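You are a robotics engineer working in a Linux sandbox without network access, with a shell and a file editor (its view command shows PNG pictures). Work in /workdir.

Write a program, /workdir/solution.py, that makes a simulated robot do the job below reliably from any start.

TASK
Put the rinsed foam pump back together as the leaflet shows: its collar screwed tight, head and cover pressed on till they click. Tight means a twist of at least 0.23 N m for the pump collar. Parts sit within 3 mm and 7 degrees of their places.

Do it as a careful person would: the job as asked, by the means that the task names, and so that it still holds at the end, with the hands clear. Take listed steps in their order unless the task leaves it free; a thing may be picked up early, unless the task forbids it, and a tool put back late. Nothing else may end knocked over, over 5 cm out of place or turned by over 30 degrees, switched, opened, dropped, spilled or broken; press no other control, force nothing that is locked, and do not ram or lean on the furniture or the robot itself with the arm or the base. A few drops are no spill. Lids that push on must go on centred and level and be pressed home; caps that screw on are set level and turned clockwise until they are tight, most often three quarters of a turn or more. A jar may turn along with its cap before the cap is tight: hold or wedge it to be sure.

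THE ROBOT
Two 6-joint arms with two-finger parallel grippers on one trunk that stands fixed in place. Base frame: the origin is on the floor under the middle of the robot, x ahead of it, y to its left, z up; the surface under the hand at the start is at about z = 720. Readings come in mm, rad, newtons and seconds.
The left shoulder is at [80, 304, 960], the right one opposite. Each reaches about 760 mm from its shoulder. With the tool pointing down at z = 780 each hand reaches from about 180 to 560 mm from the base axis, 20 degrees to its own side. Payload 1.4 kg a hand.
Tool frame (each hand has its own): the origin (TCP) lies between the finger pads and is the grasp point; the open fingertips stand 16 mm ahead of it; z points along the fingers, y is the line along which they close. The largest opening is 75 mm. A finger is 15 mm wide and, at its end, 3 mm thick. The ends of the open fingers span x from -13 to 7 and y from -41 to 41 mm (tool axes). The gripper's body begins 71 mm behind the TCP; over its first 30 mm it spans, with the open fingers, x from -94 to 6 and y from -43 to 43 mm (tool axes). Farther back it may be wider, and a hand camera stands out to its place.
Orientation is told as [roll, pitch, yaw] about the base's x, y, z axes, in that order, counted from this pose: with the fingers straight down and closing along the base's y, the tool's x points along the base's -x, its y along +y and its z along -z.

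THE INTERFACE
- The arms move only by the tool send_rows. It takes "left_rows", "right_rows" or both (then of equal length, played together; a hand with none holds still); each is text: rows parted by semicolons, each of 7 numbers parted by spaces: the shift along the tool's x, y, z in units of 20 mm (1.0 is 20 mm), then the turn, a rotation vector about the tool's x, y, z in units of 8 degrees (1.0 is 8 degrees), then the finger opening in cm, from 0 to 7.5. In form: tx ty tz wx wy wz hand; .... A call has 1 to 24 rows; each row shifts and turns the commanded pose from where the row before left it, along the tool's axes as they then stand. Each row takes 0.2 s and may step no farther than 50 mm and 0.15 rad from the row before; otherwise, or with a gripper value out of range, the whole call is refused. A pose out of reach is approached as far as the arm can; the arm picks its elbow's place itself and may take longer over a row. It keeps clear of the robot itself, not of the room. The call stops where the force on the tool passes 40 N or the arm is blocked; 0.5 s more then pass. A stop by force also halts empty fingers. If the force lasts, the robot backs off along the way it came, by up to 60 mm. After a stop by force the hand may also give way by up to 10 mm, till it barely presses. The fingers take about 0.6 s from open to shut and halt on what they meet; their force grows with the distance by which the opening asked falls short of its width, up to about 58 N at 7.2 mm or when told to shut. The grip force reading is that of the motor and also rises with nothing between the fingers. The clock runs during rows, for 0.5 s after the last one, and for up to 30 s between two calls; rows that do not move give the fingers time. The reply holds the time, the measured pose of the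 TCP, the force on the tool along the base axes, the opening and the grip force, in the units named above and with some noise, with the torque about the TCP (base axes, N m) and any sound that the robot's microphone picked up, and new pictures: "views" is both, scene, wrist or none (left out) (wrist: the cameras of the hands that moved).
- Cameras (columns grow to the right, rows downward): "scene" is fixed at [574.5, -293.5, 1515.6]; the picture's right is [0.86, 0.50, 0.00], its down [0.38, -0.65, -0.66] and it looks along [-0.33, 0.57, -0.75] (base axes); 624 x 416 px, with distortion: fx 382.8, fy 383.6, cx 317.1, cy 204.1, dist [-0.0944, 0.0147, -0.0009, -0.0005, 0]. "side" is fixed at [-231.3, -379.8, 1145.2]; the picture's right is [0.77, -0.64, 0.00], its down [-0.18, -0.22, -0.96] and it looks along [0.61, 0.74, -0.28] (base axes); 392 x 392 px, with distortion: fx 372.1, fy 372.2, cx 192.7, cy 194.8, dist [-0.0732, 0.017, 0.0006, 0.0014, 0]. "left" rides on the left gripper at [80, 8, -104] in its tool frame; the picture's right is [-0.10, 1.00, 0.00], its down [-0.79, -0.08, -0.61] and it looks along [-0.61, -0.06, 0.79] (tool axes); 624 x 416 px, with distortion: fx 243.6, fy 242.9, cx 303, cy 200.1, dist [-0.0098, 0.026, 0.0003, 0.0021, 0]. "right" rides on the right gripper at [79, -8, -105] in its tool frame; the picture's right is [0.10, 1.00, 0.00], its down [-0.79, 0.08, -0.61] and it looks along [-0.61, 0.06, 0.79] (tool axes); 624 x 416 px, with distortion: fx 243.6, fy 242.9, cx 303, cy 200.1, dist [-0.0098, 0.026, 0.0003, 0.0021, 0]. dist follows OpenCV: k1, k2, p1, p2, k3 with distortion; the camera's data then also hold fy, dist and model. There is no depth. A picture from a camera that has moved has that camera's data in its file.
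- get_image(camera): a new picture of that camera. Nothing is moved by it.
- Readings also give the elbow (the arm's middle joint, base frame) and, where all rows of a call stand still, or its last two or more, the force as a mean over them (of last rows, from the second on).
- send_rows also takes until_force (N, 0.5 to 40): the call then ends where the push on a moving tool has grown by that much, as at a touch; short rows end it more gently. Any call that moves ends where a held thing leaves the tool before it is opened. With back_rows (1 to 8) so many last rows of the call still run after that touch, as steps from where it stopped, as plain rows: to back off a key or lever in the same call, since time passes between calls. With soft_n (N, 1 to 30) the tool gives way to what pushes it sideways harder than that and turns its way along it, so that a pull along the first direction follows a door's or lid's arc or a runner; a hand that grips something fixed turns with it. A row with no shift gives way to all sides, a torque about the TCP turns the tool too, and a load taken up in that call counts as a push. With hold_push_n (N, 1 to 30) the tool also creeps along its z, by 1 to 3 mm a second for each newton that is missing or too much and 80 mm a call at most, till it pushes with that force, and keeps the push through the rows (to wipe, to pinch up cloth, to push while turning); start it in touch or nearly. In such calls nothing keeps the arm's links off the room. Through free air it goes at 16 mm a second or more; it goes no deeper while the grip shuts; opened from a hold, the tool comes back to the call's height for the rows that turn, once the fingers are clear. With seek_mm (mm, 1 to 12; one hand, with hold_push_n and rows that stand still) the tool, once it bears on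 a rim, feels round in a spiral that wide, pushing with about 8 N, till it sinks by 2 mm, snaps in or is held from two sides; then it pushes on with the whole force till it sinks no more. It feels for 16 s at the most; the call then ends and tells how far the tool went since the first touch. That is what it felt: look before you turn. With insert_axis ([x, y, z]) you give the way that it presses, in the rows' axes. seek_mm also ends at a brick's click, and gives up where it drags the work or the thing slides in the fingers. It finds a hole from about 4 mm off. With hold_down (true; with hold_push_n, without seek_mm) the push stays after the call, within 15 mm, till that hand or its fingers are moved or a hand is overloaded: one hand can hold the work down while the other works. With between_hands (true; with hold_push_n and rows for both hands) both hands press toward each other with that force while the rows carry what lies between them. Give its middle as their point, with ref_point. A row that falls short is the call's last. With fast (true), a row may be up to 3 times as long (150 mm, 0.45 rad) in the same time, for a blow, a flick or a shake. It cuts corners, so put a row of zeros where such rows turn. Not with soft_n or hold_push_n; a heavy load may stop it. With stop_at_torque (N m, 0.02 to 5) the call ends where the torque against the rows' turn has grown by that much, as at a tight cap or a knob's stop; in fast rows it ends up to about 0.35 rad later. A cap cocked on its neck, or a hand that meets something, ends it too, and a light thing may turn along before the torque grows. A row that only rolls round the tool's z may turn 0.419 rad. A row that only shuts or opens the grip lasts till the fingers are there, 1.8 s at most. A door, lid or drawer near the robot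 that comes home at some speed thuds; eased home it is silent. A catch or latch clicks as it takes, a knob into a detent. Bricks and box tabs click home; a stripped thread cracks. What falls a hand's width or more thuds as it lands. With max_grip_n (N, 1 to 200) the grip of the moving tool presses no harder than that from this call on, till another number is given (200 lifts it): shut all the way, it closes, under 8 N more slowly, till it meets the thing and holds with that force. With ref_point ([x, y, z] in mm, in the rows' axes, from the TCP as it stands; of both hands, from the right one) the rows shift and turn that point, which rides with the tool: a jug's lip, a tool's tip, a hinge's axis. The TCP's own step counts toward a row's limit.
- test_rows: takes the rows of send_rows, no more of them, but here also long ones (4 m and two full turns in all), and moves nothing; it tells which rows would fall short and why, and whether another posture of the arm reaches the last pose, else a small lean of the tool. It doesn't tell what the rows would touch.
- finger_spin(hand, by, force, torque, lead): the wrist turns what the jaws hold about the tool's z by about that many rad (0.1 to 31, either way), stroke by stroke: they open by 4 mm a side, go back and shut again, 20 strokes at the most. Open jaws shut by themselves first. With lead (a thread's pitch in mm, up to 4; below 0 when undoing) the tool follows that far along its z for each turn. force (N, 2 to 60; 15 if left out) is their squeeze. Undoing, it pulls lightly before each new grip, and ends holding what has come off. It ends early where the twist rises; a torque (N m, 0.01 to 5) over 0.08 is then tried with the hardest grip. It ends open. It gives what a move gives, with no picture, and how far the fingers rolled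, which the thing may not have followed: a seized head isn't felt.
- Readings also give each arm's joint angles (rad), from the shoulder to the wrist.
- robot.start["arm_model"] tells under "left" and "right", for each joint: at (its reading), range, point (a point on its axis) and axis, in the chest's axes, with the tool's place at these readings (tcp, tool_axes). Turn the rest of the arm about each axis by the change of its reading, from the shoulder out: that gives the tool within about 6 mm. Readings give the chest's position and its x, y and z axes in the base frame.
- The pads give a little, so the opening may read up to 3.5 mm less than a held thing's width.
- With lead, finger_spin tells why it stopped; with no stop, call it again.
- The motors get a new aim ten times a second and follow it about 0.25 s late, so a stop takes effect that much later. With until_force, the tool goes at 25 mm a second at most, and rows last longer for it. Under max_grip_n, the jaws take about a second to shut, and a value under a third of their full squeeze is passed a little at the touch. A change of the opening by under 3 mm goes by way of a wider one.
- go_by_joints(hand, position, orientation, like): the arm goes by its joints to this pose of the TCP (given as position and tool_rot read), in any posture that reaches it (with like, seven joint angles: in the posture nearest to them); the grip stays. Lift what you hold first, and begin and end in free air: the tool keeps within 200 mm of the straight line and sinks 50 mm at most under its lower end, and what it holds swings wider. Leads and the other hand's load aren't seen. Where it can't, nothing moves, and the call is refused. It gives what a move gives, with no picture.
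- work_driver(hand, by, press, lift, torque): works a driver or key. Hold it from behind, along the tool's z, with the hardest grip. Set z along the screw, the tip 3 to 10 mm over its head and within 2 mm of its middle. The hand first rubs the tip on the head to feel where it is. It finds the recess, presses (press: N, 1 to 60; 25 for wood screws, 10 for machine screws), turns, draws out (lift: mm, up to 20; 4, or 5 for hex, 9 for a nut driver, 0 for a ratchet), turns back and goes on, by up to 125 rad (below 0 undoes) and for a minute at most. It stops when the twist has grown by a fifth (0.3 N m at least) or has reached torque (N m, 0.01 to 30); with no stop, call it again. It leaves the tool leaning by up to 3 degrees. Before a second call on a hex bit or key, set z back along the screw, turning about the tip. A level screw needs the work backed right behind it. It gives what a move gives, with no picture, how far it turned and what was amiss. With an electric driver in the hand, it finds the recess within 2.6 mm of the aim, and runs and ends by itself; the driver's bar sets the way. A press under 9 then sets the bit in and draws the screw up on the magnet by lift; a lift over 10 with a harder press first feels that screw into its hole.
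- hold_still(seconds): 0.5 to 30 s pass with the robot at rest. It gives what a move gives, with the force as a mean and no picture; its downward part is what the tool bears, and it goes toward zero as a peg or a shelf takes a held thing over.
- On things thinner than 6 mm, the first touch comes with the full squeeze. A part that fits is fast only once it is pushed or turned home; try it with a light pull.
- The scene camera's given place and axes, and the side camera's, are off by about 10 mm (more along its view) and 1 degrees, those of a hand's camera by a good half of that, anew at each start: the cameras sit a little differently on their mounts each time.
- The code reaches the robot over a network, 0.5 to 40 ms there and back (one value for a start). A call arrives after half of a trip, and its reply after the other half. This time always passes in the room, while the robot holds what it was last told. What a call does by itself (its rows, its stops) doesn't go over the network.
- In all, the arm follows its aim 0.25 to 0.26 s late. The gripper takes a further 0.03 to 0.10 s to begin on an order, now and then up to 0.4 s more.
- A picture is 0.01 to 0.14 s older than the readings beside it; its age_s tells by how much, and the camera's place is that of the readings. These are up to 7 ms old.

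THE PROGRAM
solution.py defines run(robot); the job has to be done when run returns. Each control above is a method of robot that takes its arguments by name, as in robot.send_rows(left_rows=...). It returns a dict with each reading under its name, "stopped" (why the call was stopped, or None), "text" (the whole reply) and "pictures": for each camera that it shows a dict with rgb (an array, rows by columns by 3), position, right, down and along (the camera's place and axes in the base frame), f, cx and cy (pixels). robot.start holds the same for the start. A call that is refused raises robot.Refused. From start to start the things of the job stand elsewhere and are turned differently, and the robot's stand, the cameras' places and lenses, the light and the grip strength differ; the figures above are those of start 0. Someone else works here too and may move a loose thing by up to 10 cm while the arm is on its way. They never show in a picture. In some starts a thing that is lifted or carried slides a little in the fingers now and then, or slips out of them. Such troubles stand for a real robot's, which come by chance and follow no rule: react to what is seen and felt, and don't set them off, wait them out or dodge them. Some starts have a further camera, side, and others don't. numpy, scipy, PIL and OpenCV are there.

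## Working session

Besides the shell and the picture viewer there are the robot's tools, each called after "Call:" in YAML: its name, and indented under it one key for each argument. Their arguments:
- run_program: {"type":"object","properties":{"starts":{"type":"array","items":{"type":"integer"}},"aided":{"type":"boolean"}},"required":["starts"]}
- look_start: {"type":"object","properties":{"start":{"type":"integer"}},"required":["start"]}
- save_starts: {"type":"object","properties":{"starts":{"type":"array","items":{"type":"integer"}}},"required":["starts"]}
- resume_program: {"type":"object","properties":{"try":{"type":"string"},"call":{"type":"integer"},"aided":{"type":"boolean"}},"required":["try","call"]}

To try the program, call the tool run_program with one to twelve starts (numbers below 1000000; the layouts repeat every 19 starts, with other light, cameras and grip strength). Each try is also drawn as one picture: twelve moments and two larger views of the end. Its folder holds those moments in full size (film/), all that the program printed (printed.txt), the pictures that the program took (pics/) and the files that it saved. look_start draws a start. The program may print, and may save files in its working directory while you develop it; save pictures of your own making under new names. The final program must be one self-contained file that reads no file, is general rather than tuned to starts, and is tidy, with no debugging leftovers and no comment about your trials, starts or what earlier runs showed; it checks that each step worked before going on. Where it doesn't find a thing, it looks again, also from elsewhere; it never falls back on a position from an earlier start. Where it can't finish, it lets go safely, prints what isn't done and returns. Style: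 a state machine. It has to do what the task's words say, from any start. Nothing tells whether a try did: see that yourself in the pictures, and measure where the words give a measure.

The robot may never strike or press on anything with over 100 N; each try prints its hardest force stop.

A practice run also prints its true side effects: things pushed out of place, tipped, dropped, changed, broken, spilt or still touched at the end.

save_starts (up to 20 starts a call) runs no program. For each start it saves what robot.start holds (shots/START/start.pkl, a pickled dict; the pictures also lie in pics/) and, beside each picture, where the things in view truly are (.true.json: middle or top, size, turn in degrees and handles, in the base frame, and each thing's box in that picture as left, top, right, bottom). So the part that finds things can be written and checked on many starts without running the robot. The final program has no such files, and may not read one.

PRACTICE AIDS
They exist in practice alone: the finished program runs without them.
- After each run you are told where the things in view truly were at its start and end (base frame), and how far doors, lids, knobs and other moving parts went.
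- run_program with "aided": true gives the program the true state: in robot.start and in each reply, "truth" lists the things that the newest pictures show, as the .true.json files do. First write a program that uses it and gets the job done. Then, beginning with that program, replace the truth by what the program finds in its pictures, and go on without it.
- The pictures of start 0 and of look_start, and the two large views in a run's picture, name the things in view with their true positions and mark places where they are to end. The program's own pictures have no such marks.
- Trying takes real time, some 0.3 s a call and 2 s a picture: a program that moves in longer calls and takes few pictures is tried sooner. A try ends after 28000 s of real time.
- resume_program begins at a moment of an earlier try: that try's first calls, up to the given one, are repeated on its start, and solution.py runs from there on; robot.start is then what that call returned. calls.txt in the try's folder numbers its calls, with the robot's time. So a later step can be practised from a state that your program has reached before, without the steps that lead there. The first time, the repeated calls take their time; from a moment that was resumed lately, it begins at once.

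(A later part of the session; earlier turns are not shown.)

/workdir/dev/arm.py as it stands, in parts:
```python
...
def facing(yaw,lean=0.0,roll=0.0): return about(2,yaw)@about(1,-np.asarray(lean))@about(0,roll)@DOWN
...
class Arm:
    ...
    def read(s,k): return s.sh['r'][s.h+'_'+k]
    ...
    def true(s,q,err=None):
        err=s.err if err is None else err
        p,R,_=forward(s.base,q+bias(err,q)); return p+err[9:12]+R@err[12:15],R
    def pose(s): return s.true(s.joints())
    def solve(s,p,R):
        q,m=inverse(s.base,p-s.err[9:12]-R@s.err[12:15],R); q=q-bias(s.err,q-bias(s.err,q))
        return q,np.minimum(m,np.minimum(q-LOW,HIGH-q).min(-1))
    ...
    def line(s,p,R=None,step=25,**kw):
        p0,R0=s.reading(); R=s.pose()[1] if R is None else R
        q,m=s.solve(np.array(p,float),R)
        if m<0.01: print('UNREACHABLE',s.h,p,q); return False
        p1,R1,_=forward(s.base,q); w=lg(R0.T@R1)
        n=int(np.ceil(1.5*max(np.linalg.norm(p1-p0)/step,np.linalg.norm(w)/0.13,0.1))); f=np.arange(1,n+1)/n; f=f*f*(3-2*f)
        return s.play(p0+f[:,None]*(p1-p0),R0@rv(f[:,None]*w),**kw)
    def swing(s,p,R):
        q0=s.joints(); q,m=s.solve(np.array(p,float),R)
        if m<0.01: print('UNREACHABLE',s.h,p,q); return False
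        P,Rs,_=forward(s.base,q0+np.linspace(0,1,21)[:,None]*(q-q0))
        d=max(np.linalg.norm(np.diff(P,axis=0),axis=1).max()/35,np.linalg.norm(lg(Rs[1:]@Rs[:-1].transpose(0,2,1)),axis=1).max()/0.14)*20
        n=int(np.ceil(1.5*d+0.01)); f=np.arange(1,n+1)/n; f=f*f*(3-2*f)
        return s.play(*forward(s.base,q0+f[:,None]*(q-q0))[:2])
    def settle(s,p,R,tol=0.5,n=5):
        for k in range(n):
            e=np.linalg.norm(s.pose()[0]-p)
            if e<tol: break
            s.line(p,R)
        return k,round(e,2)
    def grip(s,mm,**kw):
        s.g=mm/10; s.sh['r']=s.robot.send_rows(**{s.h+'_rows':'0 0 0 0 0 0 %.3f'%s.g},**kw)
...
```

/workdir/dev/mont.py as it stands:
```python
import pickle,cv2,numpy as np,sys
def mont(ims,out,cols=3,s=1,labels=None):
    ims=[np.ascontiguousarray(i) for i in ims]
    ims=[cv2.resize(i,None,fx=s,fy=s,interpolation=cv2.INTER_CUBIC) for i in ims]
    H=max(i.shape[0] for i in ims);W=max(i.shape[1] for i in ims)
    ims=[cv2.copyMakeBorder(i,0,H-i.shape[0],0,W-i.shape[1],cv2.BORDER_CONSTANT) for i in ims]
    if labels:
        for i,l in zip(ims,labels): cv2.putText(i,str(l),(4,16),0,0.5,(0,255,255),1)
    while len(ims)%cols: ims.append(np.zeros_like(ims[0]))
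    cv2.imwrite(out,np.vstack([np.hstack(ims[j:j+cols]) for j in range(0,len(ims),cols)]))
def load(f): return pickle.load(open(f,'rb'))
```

View /workdir/pics/m.png

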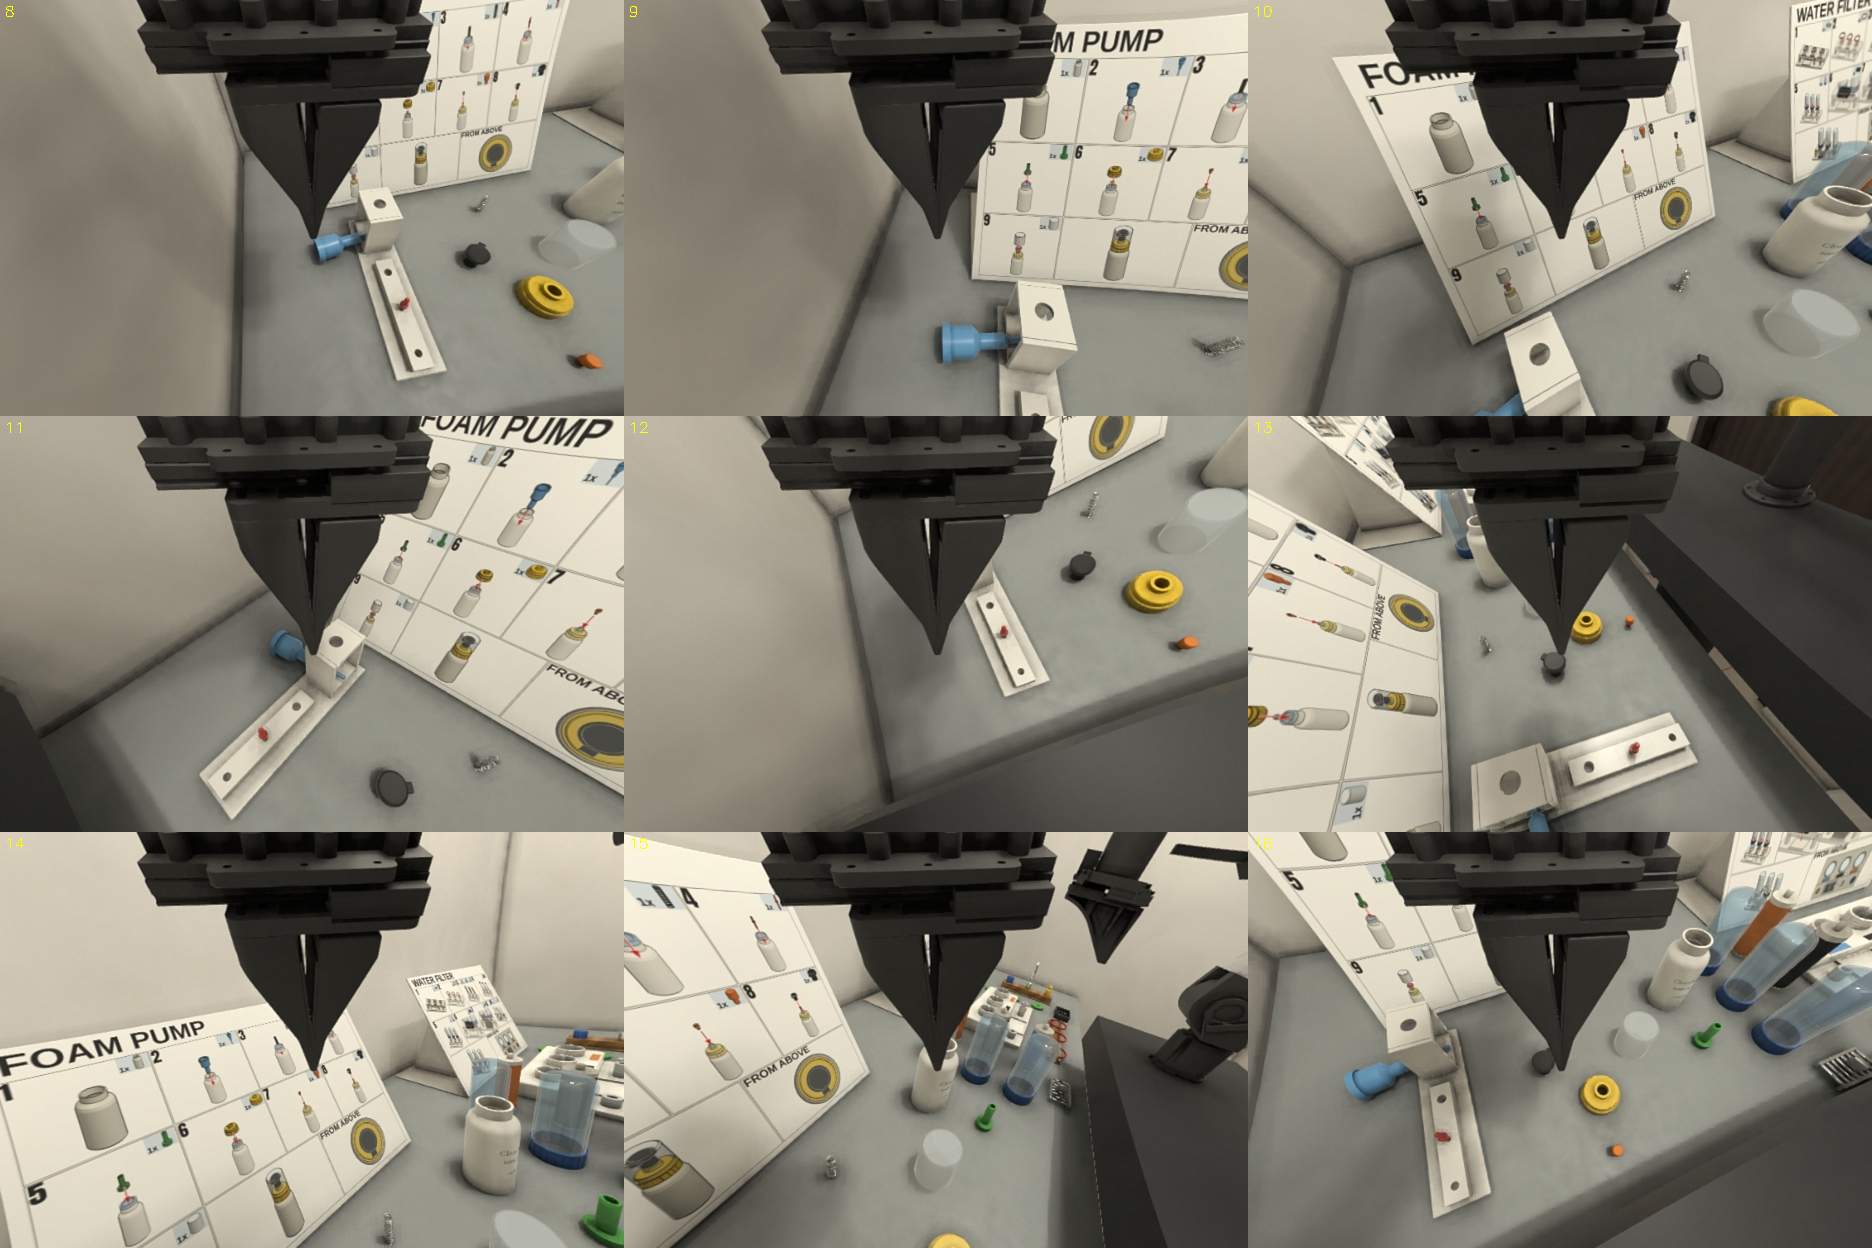

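```bash
cd /workdir; cat > dev/phys.py <<'E'
import sys; sys.path.insert(0,'/workdir/dev')
from arm import *; import pickle
np.set_printoptions(suppress=True,linewidth=200,precision=2)
class X:
    def __init__(s,robot):
        s.robot=robot; s.sh={'r':robot.start}; s.L=Arm(robot,'left',s.sh); s.R=Arm(robot,'right',s.sh)
        E=pickle.load(open('/workdir/dev/E.pkl','rb')); s.L.err=E[13,'left']; s.R.err=E[13,'right']
        s.T={}; s.upd(robot.start)
        for A in (s.L,s.R): A.g=min(7.5,A.read('finger_gap')/10)
    def upd(s,r):
        for t in r.get('truth',[]): s.T[t['name'].split()[-1]]=t
    def pic(s,tag,both=True):
        for A in (s.L,s.R) if both else (s.L,):
            A.pic(tag+'_'+A.h); s.T.update(A.truth)
    def c(s,n): return np.array(s.T[n]['centre'])
    def say(s,tag,*ns):
        L=s.L; print(tag,'t',s.sh['r']['time_s'],'tcp',L.pose()[0],'F',L.read('ft_force'),'Mz',L.read('ft_torque')[2],'gap',L.read('finger_gap'),[l for l in s.sh['r']['text'].split('\n') if 'sound' in l.lower() or 'click' in l.lower()],s.sh['r']['stopped'],[(n,s.T[n]['centre'],s.T[n]['tilt'],s.T[n]['yaw']) for n in ns if n in s.T])
    def pick(s,n,tip,d,f,yaw,lean=0):
        L=s.L; c=s.c(n); Rt=facing(yaw,lean); p=np.r_[c[:2],TABLE+tip]-Rt[:,2]*(16 if lean==0 else 10)
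        L.g=min(75,d+18)/10; L.swing(np.r_[p[:2],930],Rt); L.line(p-Rt[:,2]*50,Rt); L.settle(p-Rt[:,2]*50,Rt)
        L.line(p,Rt,10); L.settle(p,Rt); L.grip(0,max_grip_n=f); L.line(np.r_[p[:2],940],Rt); s.pic(n+'_up',False); s.say('picked',n)
    def over(s,n,W,zc,Rt,tag=None):
        L=s.L
        for k in range(3):
            s.pic('tmp',False); e=np.r_[W[:2],zc]-s.c(n)
            if np.abs(e).max()<0.6: break
            p=L.pose()[0]+e; L.line(p,Rt,10); L.settle(p,Rt,0.4)
        if tag: s.pic(tag)
        s.say('over',n)
    def down(s,dz,Rt,step=2):
        L=s.L; p=L.pose()[0]
        for z in np.arange(step,dz+.01,step):
            L.line(p-[0,0,z],Rt,3); print('  ',L.pose()[0]-p,L.read('ft_force'),s.sh['r']['stopped'] or '',[l for l in s.sh['r']['text'].split('\n') if 'sound' in l.lower() or 'click' in l.lower()] or '')
    def let(s,n,d,Rt):
        L=s.L; L.grip(d+8); p=L.pose()[0]; L.line(p+[0,0,50],Rt); s.pic(n+'_in'); s.say('let',n,'bottle')
E
cat > solution.py <<'E'
import sys; sys.path.insert(0,'/workdir/dev')
from phys import *
def run(robot):
    x=X(robot); L,R=x.L,x.R
    R.swing([250,-330,970],facing(0))
    W=x.c('bottle')
    a=np.array([-0.816,-0.55,0.174]); c=x.c('barrel')+a*40; yaw=np.arctan2(a[1],a[0]); Rt=facing(yaw,-0.2)
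    p=c-Rt[:,2]*5
    L.g=5.5; L.swing(np.r_[p[:2],880],Rt); L.line(p+[0,0,40],Rt); x.pic('barrel_a',False); L.line(p,Rt,10); L.settle(p,Rt); x.pic('barrel_b',False); L.grip(0,max_grip_n=20); x.say('grip','barrel')
    L.line(np.r_[p[:2],900],Rt); x.pic('barrel_up',False); x.say('up','barrel')
    Rt=facing(-1.45,np.radians(80)-0.2)
    L.swing([300,150,980],Rt); R.swing([270,40,930],facing(1.6,1.0)); x.pic('barrel_air')
    L.swing(np.r_[W[:2],960],Rt); x.over('barrel',W,838+60,Rt,'barrel_over'); x.down(40,Rt,20); x.over('barrel',W,838-10,Rt,'barrel_half'); x.down(16,Rt,4); x.pic('barrel_low'); x.say('low','barrel','bottle')
    L.grip(50); L.line(L.pose()[0]-Rt[:,2]*50+[0,0,30],Rt); x.pic('barrel_in'); x.say('in','barrel','bottle')
    L.line(L.pose()[0]+[0,0,50],Rt)
    Rt=facing(-0.7); L.swing(np.r_[W[:2],940]+[60,-50,0],Rt); x.pic('barrel_inside')
    L.swing(np.r_[W[:2],900]+[70,-55,0],Rt); x.pic('barrel_inside2')
    L.swing(np.r_[W[:2],930],Rt)
    x.pick('spring',29,10,5,0.2)
    L.swing(np.r_[W[:2],930],Rt); x.over('spring',W,870,Rt,'spring_over'); x.down(30,Rt,5); x.pic('spring_low'); x.say('low','spring'); x.let('spring',8,Rt)
    L.swing(np.r_[W[:2],900]+[70,-55,0],Rt); x.pic('spring_inside'); L.swing(np.r_[W[:2],930],Rt)
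E
cd dev; python3 - <<'E'
from arm import *
np.set_printoptions(suppress=True,precision=2)
A=Arm(None,'left',{}); B=Arm(None,'right',{})
print(A.solve(np.array([367,33,745.]),facing(np.arctan2(-.55,-.816),-0.2)),A.solve(np.array([367,33,900.]),facing(np.arctan2(-.55,-.816),-0.2)))
for y in (-1.2,-1.45,-1.7):
  for z in (850,960): print(y,z,A.solve(np.array([230,228,z]),facing(y,1.2)))
print(B.solve(np.array([270,40,930]),facing(1.6,1.0)))
E
```

```text
(array([-0.9 ,  0.79,  0.2 , -1.  ,  0.2 , -1.65]), np.float64(0.4125341330985641)) (array([-0.9 ,  0.51, -0.02, -0.51,  0.2 , -1.65]), np.float64(0.4125341330985641))
-1.2 850 (array([ 0.45, -0.11,  1.25, -0.95, -1.19, -1.78]), np.float64(0.2286885263338987))
-1.2 960 (array([ 0.45, -0.46,  0.95, -0.3 , -1.19, -1.78]), np.float64(0.2605868234488814))
-1.45 850 (array([ 0.41,  0.18,  1.03, -0.59, -1.11, -2.25]), np.float64(-0.19274912955748924))
-1.45 960 (array([ 0.41, -0.16,  0.8 , -0.02, -1.11, -2.25]), np.float64(-0.19274912955748924))
-1.7 850 (array([ 0.34,  0.36,  0.85, -0.35, -0.98, -2.52]), np.float64(-0.4583179473961878))
-1.7 960 (array([ 0.34,  0.04,  0.67,  0.15, -0.98, -2.52]), np.float64(-0.4583179473961878))
(array([ 0.81,  0.04,  0.68, -1.55,  0.64,  0.5 ]), np.float64(0.8029116078509424))
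```

```bash
cd /workdir; sed -i 's/facing(-1.45,np.radians(80)-0.2)/facing(-1.2,np.radians(80)-0.2)/' solution.py
```

```text
(no output)
```

Call:
run_program:
  starts: [13]
  aided: true

```text
start 13: the program ran to its end; ended at 123 s after 122 calls; force stops 0; side effects: none; picture: runs/009_start13/film.png
truly, at the start (base frame, mm): pump bottle middle [230.0, 228.0, 779.0], turned 161.0 degrees; pump barrel middle [400.0, 55.0, 732.0], turned -56.0 degrees; pump spring middle [331.0, 457.0, 738.0], turned 136.0 degrees; valve pin middle [272.0, 333.0, 748.0], turned -86.0 degrees; pump piston middle [331.0, 152.0, 743.0], turned 58.0 degrees; foam mesh middle [339.0, 267.0, 730.0], turned -160.0 degrees; pump collar middle [270.0, 16.0, 735.0], turned 43.0 degrees; pump head middle [218.0, 119.0, 734.0], turned 162.0 degrees; pump cover middle [453.0, 211.0, 747.0], turned -68.0 degrees; parts holder middle [317.0, 336.0, 762.0], turned -86.0 degrees; filter housing middle [305.0, -145.0, 785.0], turned -90.0 degrees; filter housing middle [393.0, -145.0, 785.0], turned -90.0 degrees; filter housing middle [481.0, -145.0, 785.0], turned -90.0 degrees; sediment cartridge middle [305.0, -240.0, 777.0], turned -90.0 degrees; drip grid middle [227.0, -200.0, 733.0], turned -90.0 degrees; carbon cartridge middle [393.0, -240.0, 777.0], turned -90.0 degrees
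truly, at the end (base frame, mm): pump bottle middle [230.0, 228.0, 779.0], turned 161.0 degrees; pump barrel middle [231.0, 228.0, 789.0], turned 33.0 degrees; pump spring middle [231.0, 228.0, 800.0], turned 64.0 degrees; valve pin middle [272.0, 333.0, 748.0], turned -86.0 degrees; pump piston middle [331.0, 152.0, 743.0], turned 58.0 degrees; foam mesh middle [339.0, 267.0, 730.0], turned -160.0 degrees; pump collar middle [270.0, 16.0, 735.0], turned 43.0 degrees; pump head middle [218.0, 119.0, 734.0], turned 162.0 degrees; pump cover middle [453.0, 211.0, 747.0], turned -68.0 degrees; parts holder middle [317.0, 336.0, 762.0], turned -86.0 degrees; filter housing middle [305.0, -145.0, 785.0], turned -90.0 degrees; filter housing middle [393.0, -145.0, 785.0], turned -90.0 degrees; filter housing middle [481.0, -145.0, 785.0], turned -90.0 degrees; drip grid middle [227.0, -200.0, 733.0], turned -90.0 degrees; sediment cartridge middle [305.0, -240.0, 777.0], turned -90.0 degrees; carbon cartridge middle [393.0, -240.0, 777.0], turned -90.0 degrees
grip t 20.5 tcp [364.06  32.91 743.76] F [0.1, -0.3, -0.2] Mz -0.02 gap 37.1 [] None [('barrel', [400.0, 55.0, 732.0], 80, -56.0)]
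up t 23.1 tcp [366.62  33.08 898.97] F [-2.9, 3.5, -0.6] Mz 0.01 gap 37.1 [] None [('barrel', [402.0, 52.0, 888.0], 81, -60.0)]
over t 48.8 tcp [223.9  226.03 936.8 ] F [-0.3, 0.9, 0.9] Mz -0.02 gap 37.1 [] None [('barrel', [230.0, 228.0, 897.0], 6, 35.0)]
   [  0.09   0.25 -19.33] [0.3, 0.6, -1.1]  
   [ -0.13  -0.22 -40.03] [-0.5, -1.3, -0.7]  
!! left None ["left hand out of reach, approached as far as the arm can: row 2 (row 2: the arm would meet the robot's body; short by 5.0 mm and 0.0 rad)"]
!! left None ["left hand out of reach, approached as far as the arm can: row 1 (row 1: the arm would meet the robot's body; short by 12.0 mm and 0.0 rad)"]
over t 68.7 tcp [223.92 226.8  867.51] F [-0.4, 0.2, -0.1] Mz 0.0 gap 37.1 [] None [('barrel', [231.0, 229.0, 828.0], 7, 35.0)]
   [-0.09  0.01 -2.92] [-0.4, -0.9, 0.3]  
   [ 1.23  0.   -8.01] [0.3, 0.2, -0.2]  
   [ 0.83 -0.1  -8.91] [-0.8, -0.3, -0.3]  
   [  0.63  -0.29 -11.28] [0.4, 0.6, 0.7]  
low t 73.4 tcp [224.55 226.51 856.22] F [0.4, 0.6, 0.7] Mz 0.0 gap 37.1 [] None [('barrel', [231.0, 228.0, 817.0], 6, 35.0), ('bottle', [230.0, 228.0, 779.0], 0, 161.0)]
UNREACHABLE left [207.68 269.97 904.6 ] [ 0.78 -0.04  1.01 -0.15 -1.04 -2.42]
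in t 74.9 tcp [224.54 226.6  856.31] F [0.0, 0.2, -0.2] Mz -0.01 gap 50.3 [] None [('barrel', [230.0, 228.0, 789.0], 0, 32.0), ('bottle', [230.0, 228.0, 779.0], 0, 161.0)]
!! left None ["left hand out of reach, approached as far as the arm can: row 1 (row 1: the arm would meet the robot's body; short by 5.0 mm and 0.0 rad)"]
picked t 101.1 tcp [330.24 455.83 936.6 ] F [0.0, -0.3, -0.8] Mz 0.01 gap 8.6 [] None [('spring', [333.0, 454.0, 912.0], 2, 125.0)]
over t 111.2 tcp [229.89 228.48 893.65] F [2.7, -1.7, 0.2] Mz 0.0 gap 8.6 [] None [('spring', [230.0, 228.0, 870.0], 3, 74.0)]
   [ 0.71 -0.41 -3.78] [1.4, 0.2, 1.0]  
   [ -0.74   0.98 -10.14] [0.5, -0.3, -0.1]  
   [  0.57   0.48 -14.81] [-0.5, -1.3, 1.4]  
   [  0.27  -0.26 -19.77] [-0.8, 1.1, -0.8]  
   [ -0.76   0.74 -25.48] [-0.2, -0.2, 0.0]  
   [  0.89  -0.57 -30.43] [-0.1, 0.8, 0.4]  
low t 118.2 tcp [230.78 227.91 863.22] F [-0.1, 0.8, 0.4] Mz -0.01 gap 8.6 [] None [('spring', [232.0, 228.0, 840.0], 3, 74.0)]
let t 120.5 tcp [229.35 228.78 911.39] F [-2.5, 2.2, -1.3] Mz -0.01 gap 16.2 [] None [('spring', [231.0, 228.0, 800.0], 0, 64.0), ('bottle', [230.0, 228.0, 779.0], 0, 161.0)]
```

```bash
cd /workdir/dev; cat > show.py <<'E'
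import sys; sys.path.insert(0,'/workdir/dev')
from mont import *
run=sys.argv[1]; ims=[];lab=[]
for n in sys.argv[2:]:
    n,*o=n.split(':'); d=load(f'/workdir/runs/{run}/{n}.pkl'); im=d['pic']['rgb'][::-1,::-1,::-1]
    cx,cy,w=[int(v) for v in o] if o else (312,260,120)
    im=cv2.copyMakeBorder(im,200,200,200,200,0)[cy+200-w:cy+200+w,cx+200-w:cx+200+w]
    ims.append(cv2.resize((255*(im/255.)**0.7).astype(np.uint8),(400,400),interpolation=cv2.INTER_CUBIC)); lab.append(n)
mont(ims,'/workdir/pics/m.png',4,1,lab)
E
python3 show.py 009_start13 barrel_air_left barrel_air_right:312:208:208 barrel_over_left:312:280:140 barrel_over_right:312:260:160 barrel_in_right:312:280:140 barrel_inside_left barrel_inside2_left spring_inside_left spring_over_left spring_over_right:312:280:100 spring_low_left spring_low_right:312:280:100; tail -3 ../runs/009_start13/calls.txt
```

```text
120 121.8 s get_image
121 121.9 s get_image
122 123.4 s send_rows
```

View /workdir/pics/m.png

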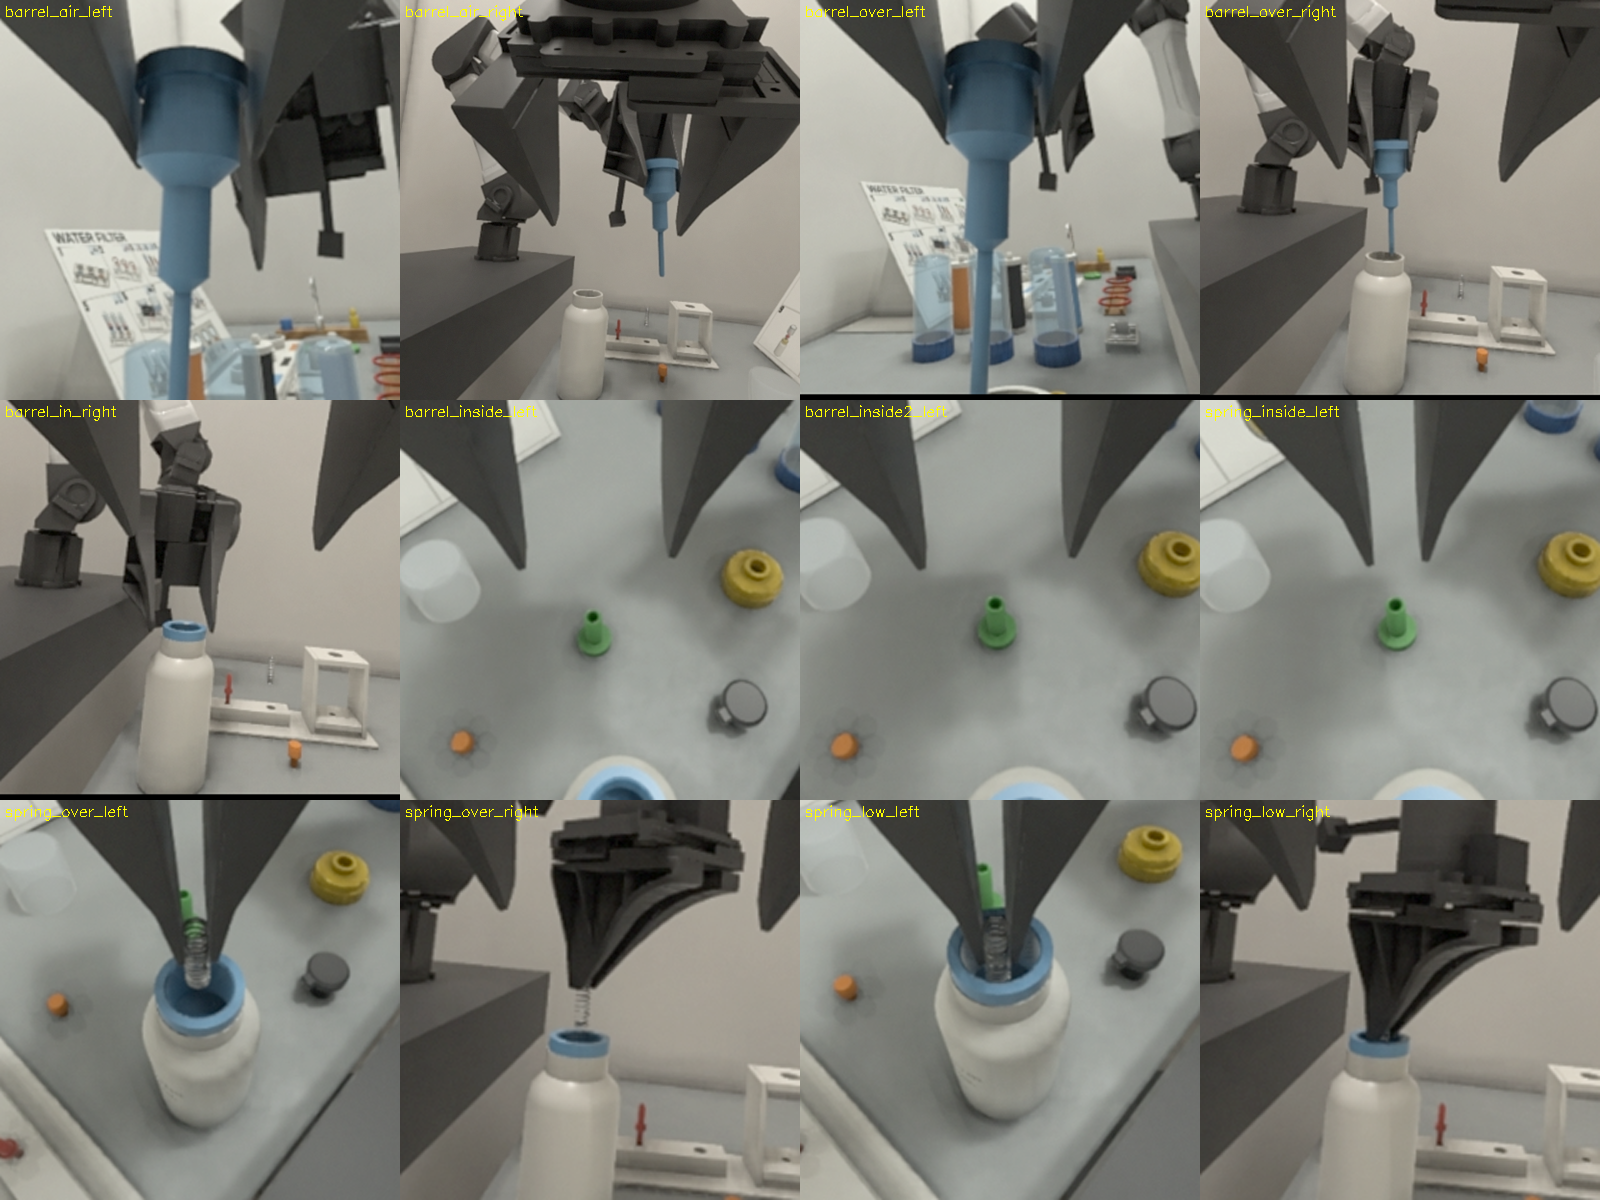

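```bash
cd /workdir; cat > solution.py <<'E'
import sys; sys.path.insert(0,'/workdir/dev')
from phys import *
import json,glob
def run(robot):
    x=X(robot); L,R=x.L,x.R
    for f in glob.glob('/workdir/shots/13/pics/*.true.json'):
        for t in json.load(open(f))['things']: x.T.setdefault(t['name'].split()[-1],t)
    W=np.array([230.5,228,0]); Rt=facing(-0.7)
    def inside(tag):
        L.swing(np.r_[W[:2],905]+[30,-25,0],facing(-0.7,-0.25)); x.pic(tag+'_inside',False); L.swing(np.r_[W[:2],935],Rt)
    inside('spring')
    x.pick('pin',39,8,5,0.1)
    L.swing(np.r_[W[:2],930],Rt); x.over('pin',W,875,Rt,'pin_over'); x.down(40,Rt,5); x.pic('pin_low'); x.say('low','pin'); x.let('pin',5,Rt); inside('pin')
    x.pick('piston',36,13,10,-0.5)
    L.swing(np.r_[W[:2],930],Rt); x.over('piston',W,875,Rt,'piston_over'); x.down(30,Rt,2); x.pic('piston_low'); x.say('low','piston'); x.let('piston',13,Rt); inside('piston')
    x.pick('collar',4,51,20,-0.9)
    L.swing(np.r_[W[:2],940],Rt); x.over('collar',W,895,Rt,'collar_over')
E
```

```text
(no output)
```

Call:
resume_program:
  try: "009_start13"
  call: 122
  aided: true

```text
start 13: the program ran to its end; ended at 230 s after 124 calls; force stops 0; side effects: none; picture: runs/010_start13/film.png
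truly, at the start (base frame, mm): pump bottle middle [230.0, 228.0, 779.0], turned 161.0 degrees; pump barrel middle [400.0, 55.0, 732.0], turned -56.0 degrees; pump spring middle [331.0, 457.0, 738.0], turned 136.0 degrees; valve pin middle [272.0, 333.0, 748.0], turned -86.0 degrees; pump piston middle [331.0, 152.0, 743.0], turned 58.0 degrees; foam mesh middle [339.0, 267.0, 730.0], turned -160.0 degrees; pump collar middle [270.0, 16.0, 735.0], turned 43.0 degrees; pump head middle [218.0, 119.0, 734.0], turned 162.0 degrees; pump cover middle [453.0, 211.0, 747.0], turned -68.0 degrees; parts holder middle [317.0, 336.0, 762.0], turned -86.0 degrees; filter housing middle [305.0, -145.0, 785.0], turned -90.0 degrees; filter housing middle [393.0, -145.0, 785.0], turned -90.0 degrees; filter housing middle [481.0, -145.0, 785.0], turned -90.0 degrees; sediment cartridge middle [305.0, -240.0, 777.0], turned -90.0 degrees; drip grid middle [227.0, -200.0, 733.0], turned -90.0 degrees; carbon cartridge middle [393.0, -240.0, 777.0], turned -90.0 degrees
truly, at the end (base frame, mm): pump bottle middle [230.0, 228.0, 779.0], turned 161.0 degrees; pump barrel middle [231.0, 228.0, 789.0], turned 34.0 degrees; pump spring middle [230.0, 228.0, 800.0], turned 78.0 degrees; pump piston middle [231.0, 229.0, 844.0], turned 46.0 degrees; foam mesh middle [339.0, 267.0, 730.0], turned -160.0 degrees; pump collar middle [270.0, 16.0, 735.0], turned 43.0 degrees; pump head middle [218.0, 119.0, 734.0], turned 162.0 degrees; pump cover middle [453.0, 211.0, 747.0], turned -68.0 degrees; filter housing middle [305.0, -145.0, 785.0], turned -90.0 degrees; parts holder middle [317.0, 336.0, 762.0], turned -86.0 degrees; filter housing middle [393.0, -145.0, 785.0], turned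 -90.0 degrees; drip grid middle [227.0, -200.0, 733.0], turned -90.0 degrees; filter housing middle [481.0, -145.0, 785.0], turned -90.0 degrees; sediment cartridge middle [305.0, -240.0, 777.0], turned -90.0 degrees; carbon cartridge middle [393.0, -240.0, 777.0], turned -90.0 degrees; ceramic cartridge middle [481.0, -240.0, 777.0], turned -90.0 degrees
 9.0 mm and 0.0 rad)']
!! left None ['left hand out of reach, approached as far as the arm can: row 1 (row 1: the arm would meet the other arm; short by 3.0 mm and 0.0 rad)']
!! left None ['left hand out of reach, approached as far as the arm can: row 2 (row 2: the arm would meet the other arm; short by 8.0 mm and 0.0 rad)']
!! left None ['left hand out of reach, approached as far as the arm can: row 2 (row 2: the arm would meet the other arm; short by 8.0 mm and 0.0 rad)']
!! left None ['left hand out of reach, approached as far as the arm can: row 1 (row 1: the arm would meet the other arm; short by 3.0 mm and 0.0 rad)']
!! left None ['left hand out of reach, approached as far as the arm can: row 1 (row 1: the arm would meet the other arm; short by 6.0 mm and 0.017 rad)']
picked t 228.8 tcp [266.57 124.61 946.04] F [1.3, 10.8, -1.1] Mz 0.79 gap 0.5 [] None [('collar', [270.0, 16.0, 735.0], 0, 43.0)]
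UNREACHABLE left [ 207.04  398.32 1078.68] [ 0.38 -0.2   0.04  0.18 -0.02 -1.06]
UNREACHABLE left [ 207.04  398.32 1078.68] [ 0.38 -0.2   0.04  0.18 -0.02 -1.06]
UNREACHABLE left [ 207.04  398.32 1078.68] [ 0.38 -0.2   0.04  0.18 -0.02 -1.06]
UNREACHABLE left [ 207.04  398.32 1078.68] [ 0.38 -0.2   0.04  0.18 -0.02 -1.06]
UNREACHABLE left [ 207.04  398.32 1078.68] [ 0.38 -0.2   0.04  0.18 -0.02 -1.06]
UNREACHABLE left [ 207.04  398.32 1078.68] [ 0.38 -0.2   0.04  0.18 -0.02 -1.06]
UNREACHABLE left [ 207.04  398.32 1078.68] [ 0.38 -0.2   0.04  0.18 -0.02 -1.06]
UNREACHABLE left [ 207.04  398.32 1078.68] [ 0.38 -0.2   0.04  0.18 -0.02 -1.06]
UNREACHABLE left [ 207.04  398.32 1078.68] [ 0.38 -0.2   0.04  0.18 -0.02 -1.06]
UNREACHABLE left [ 207.04  398.32 1078.68] [ 0.38 -0.2   0.04  0.18 -0.02 -1.06]
UNREACHABLE left [ 207.04  398.32 1078.68] [ 0.38 -0.2   0.04  0.18 -0.02 -1.06]
UNREACHABLE left [ 207.04  398.32 1078.68] [ 0.38 -0.2   0.04  0.18 -0.02 -1.06]
UNREACHABLE left [ 207.04  398.32 1078.68] [ 0.38 -0.2   0.04  0.18 -0.02 -1.06]
UNREACHABLE left [ 207.04  398.32 1078.68] [ 0.38 -0.2   0.04  0.18 -0.02 -1.06]
UNREACHABLE left [ 207.04  398.32 1078.68] [ 0.38 -0.2   0.04  0.18 -0.02 -1.06]
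UNREACHABLE left [ 207.04  398.32 1078.68] [ 0.38 -0.2   0.04  0.18 -0.02 -1.06]
UNREACHABLE left [ 207.04  398.32 1078.68] [ 0.38 -0.2   0.04  0.18 -0.02 -1.06]
UNREACHABLE left [ 207.04  398.32 1078.68] [ 0.38 -0.2   0.04  0.18 -0.02 -1.06]
over t 230.3 tcp [246.54 186.32 918.68] F [1.0, -1.3, 0.3] Mz 0.01 gap 0.5 [] None [('collar', [270.0, 16.0, 735.0], 0, 43.0)]
```

```bash
cd /workdir/dev; grep -v '^UNREACH\|^!!' ../runs/010_start13/printed.txt; grep -n 'get_image' ../runs/010_start13/calls.txt | tail -12 | tr '\n' ' '; python3 show.py 010_start13 spring_inside_left:312:300:70 pin_over_left pin_over_right:312:280:100 pin_low_left pin_inside_left:312:300:70 piston_over_left piston_over_right:312:280:100 piston_low_left piston_low_right:312:280:100 piston_in_left piston_in_right:312:280:100 piston_inside_left:312:300:70
```

```text
picked t 142.9 tcp [269.64 332.29 938.16] F [0.2, 0.7, -1.4] Mz -0.05 gap 5.0 [] None [('pin', [270.0, 332.0, 912.0], 1, -86.0)]
over t 153.3 tcp [232.15 227.7  901.17] F [-2.7, 0.5, -0.6] Mz 0.05 gap 5.0 [] None [('pin', [231.0, 228.0, 875.0], 0, -132.0)]
   [ 0.   -0.31 -3.57] [-1.0, 0.4, 0.8]  
   [ -0.9   -0.28 -11.18] [-1.0, 1.1, -0.6]  
   [  0.07  -0.77 -15.  ] [0.6, 0.2, 0.2]  
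   [  1.07  -0.36 -18.85] [-0.6, 0.1, 0.4]  
   [ -0.28  -0.16 -25.53] [-2.8, 1.3, -0.2]  
   [  0.42   0.45 -30.1 ] [0.8, -0.4, 0.6]  
   [  0.04   0.55 -34.61] [0.3, -1.0, -0.3]  
   [ -1.24   0.79 -40.69] [-2.3, 1.0, -0.8]  
low t 162.8 tcp [230.91 228.49 860.48] F [-2.3, 1.0, -0.8] Mz 0.06 gap 5.0 [] None [('pin', [231.0, 230.0, 834.0], 1, -132.0)]
let t 165.1 tcp [229.76 228.05 908.7 ] F [0.8, -0.1, -2.0] Mz -0.01 gap 13.2 [] None [('pin', [230.0, 228.0, 815.0], 0, -136.0), ('bottle', [230.0, 228.0, 779.0], 0, 161.0)]
picked t 182.9 tcp [330.46 153.4  937.26] F [0.1, -0.9, -0.6] Mz 0.01 gap 12.2 [] None [('piston', [331.0, 153.0, 910.0], 1, 58.0)]
over t 194.2 tcp [231.17 228.2  900.62] F [2.6, -2.2, 1.4] Mz 0.02 gap 12.2 [] None [('piston', [231.0, 228.0, 875.0], 0, 46.0)]
   [ 0.1  -0.   -0.89] [0.8, -0.3, -0.6]  
   [ 0.48  0.18 -3.72] [1.0, -1.1, 0.5]  
   [-0.26 -0.27 -5.8 ] [-0.4, 0.4, 0.4]  
   [ 0.13  0.05 -7.78] [-0.9, 0.3, -0.2]  
   [  0.03  -0.14 -10.65] [-0.6, 0.2, 0.9]  
   [ -0.27  -0.31 -11.58] [-0.9, 0.4, 0.7]  
   [ -0.32   0.25 -14.72] [0.3, -0.5, 0.4]  
   [  0.36  -0.15 -15.67] [0.5, 0.3, 0.2]  
   [ -0.04  -0.35 -17.35] [0.0, -0.3, 0.7]  
   [  0.16   0.16 -20.25] [0.6, -0.1, 1.4]  
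   [ -0.7    0.43 -22.4 ] [-0.7, 0.1, -0.5]  
   [ -0.02   0.04 -23.27] [-0.2, -0.1, 1.1]  
   [  0.29   0.34 -26.06] [-0.1, -0.5, 1.1]  
   [ -0.31   0.16 -28.85] [3.1, -1.4, -0.6]  
   [ -0.29   0.02 -29.77] [-0.6, 0.9, 0.3]  
low t 206.8 tcp [230.89 228.22 870.85] F [-0.6, 0.9, 0.3] Mz -0.01 gap 12.2 [] None [('piston', [231.0, 228.0, 845.0], 0, 46.0)]
let t 208.9 tcp [231.28 228.13 918.54] F [0.6, 0.2, -0.5] Mz -0.01 gap 21.3 [] None [('piston', [231.0, 229.0, 844.0], 0, 46.0), ('bottle', [230.0, 228.0, 779.0], 0, 161.0)]
picked t 228.8 tcp [266.57 124.61 946.04] F [1.3, 10.8, -1.1] Mz 0.79 gap 0.5 [] None [('collar', [270.0, 16.0, 735.0], 0, 43.0)]
over t 230.3 tcp [246.54 186.32 918.68] F [1.0, -1.3, 0.3] Mz 0.01 gap 0.5 [] None [('collar', [270.0, 16.0, 735.0], 0, 43.0)]
200:200 194.2 s get_image 216:216 206.8 s get_image 217:217 206.8 s get_image 220:220 208.9 s get_image 221:221 208.9 s get_image 223:223 210.1 s get_image 240:240 228.8 s get_image 242:242 230.3 s get_image 243:243 230.4 s get_image 244:244 230.4 s get_image 245:245 230.4 s get_image 246:246 230.4 s get_image 
```

View /workdir/pics/m.png

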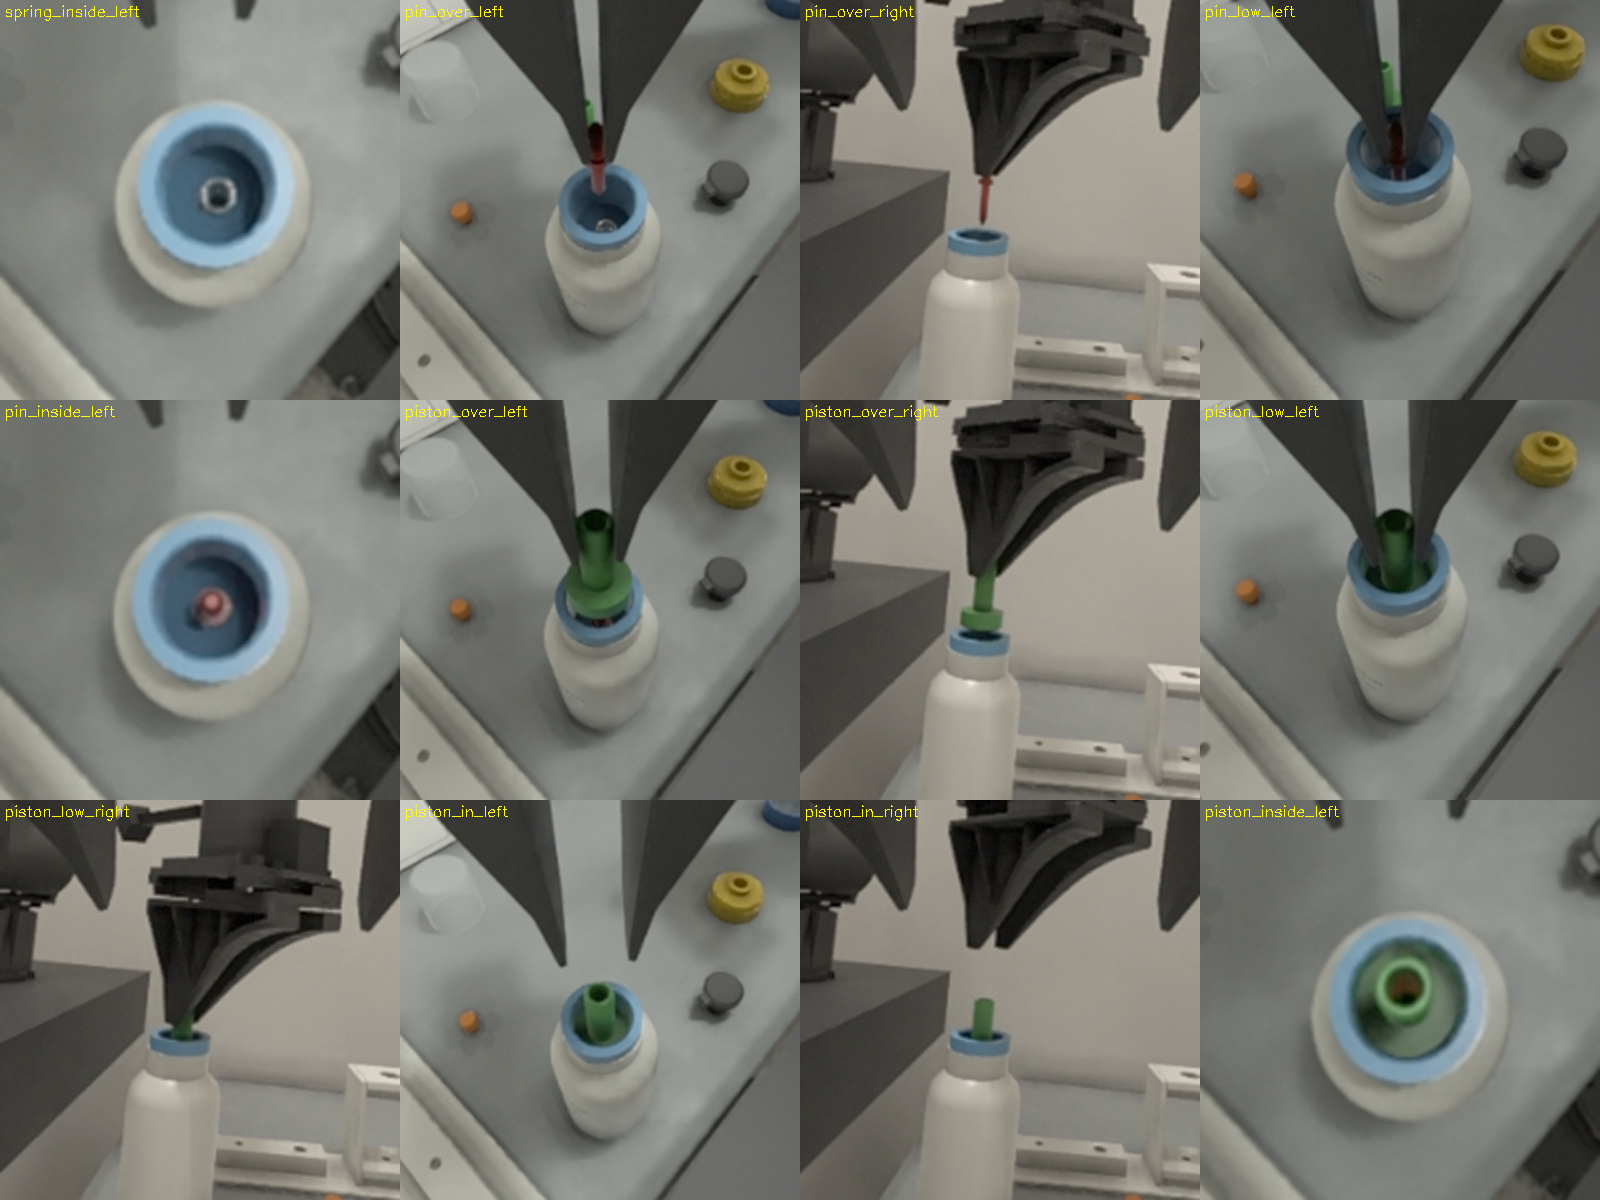

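```bash
cd /workdir; cat > solution.py <<'E'
import sys; sys.path.insert(0,'/workdir/dev')
from phys import *
import json,glob
def run(robot):
    x=X(robot); L,R=x.L,x.R
    for f in glob.glob('/workdir/shots/13/pics/*.true.json'):
        for t in json.load(open(f))['things']: x.T.setdefault(t['name'].split()[-1],t)
    W=np.array([230.5,228,0]); Rt=facing(-0.1)
    R.swing([250,-330,970],facing(0))
    x.pick('collar',4,51,30,-0.9)
    L.swing(np.r_[W[:2],940],Rt); R.swing([270,40,930],facing(1.6,1.0)); x.over('collar',W,890,Rt,'collar_over'); x.down(24,Rt,3); x.pic('collar_mid'); x.say('mid','collar','bottle','piston')
    x.down(24,Rt,2); x.pic('collar_low'); x.say('low','collar','bottle','piston')
E
```

```text
(no output)
```

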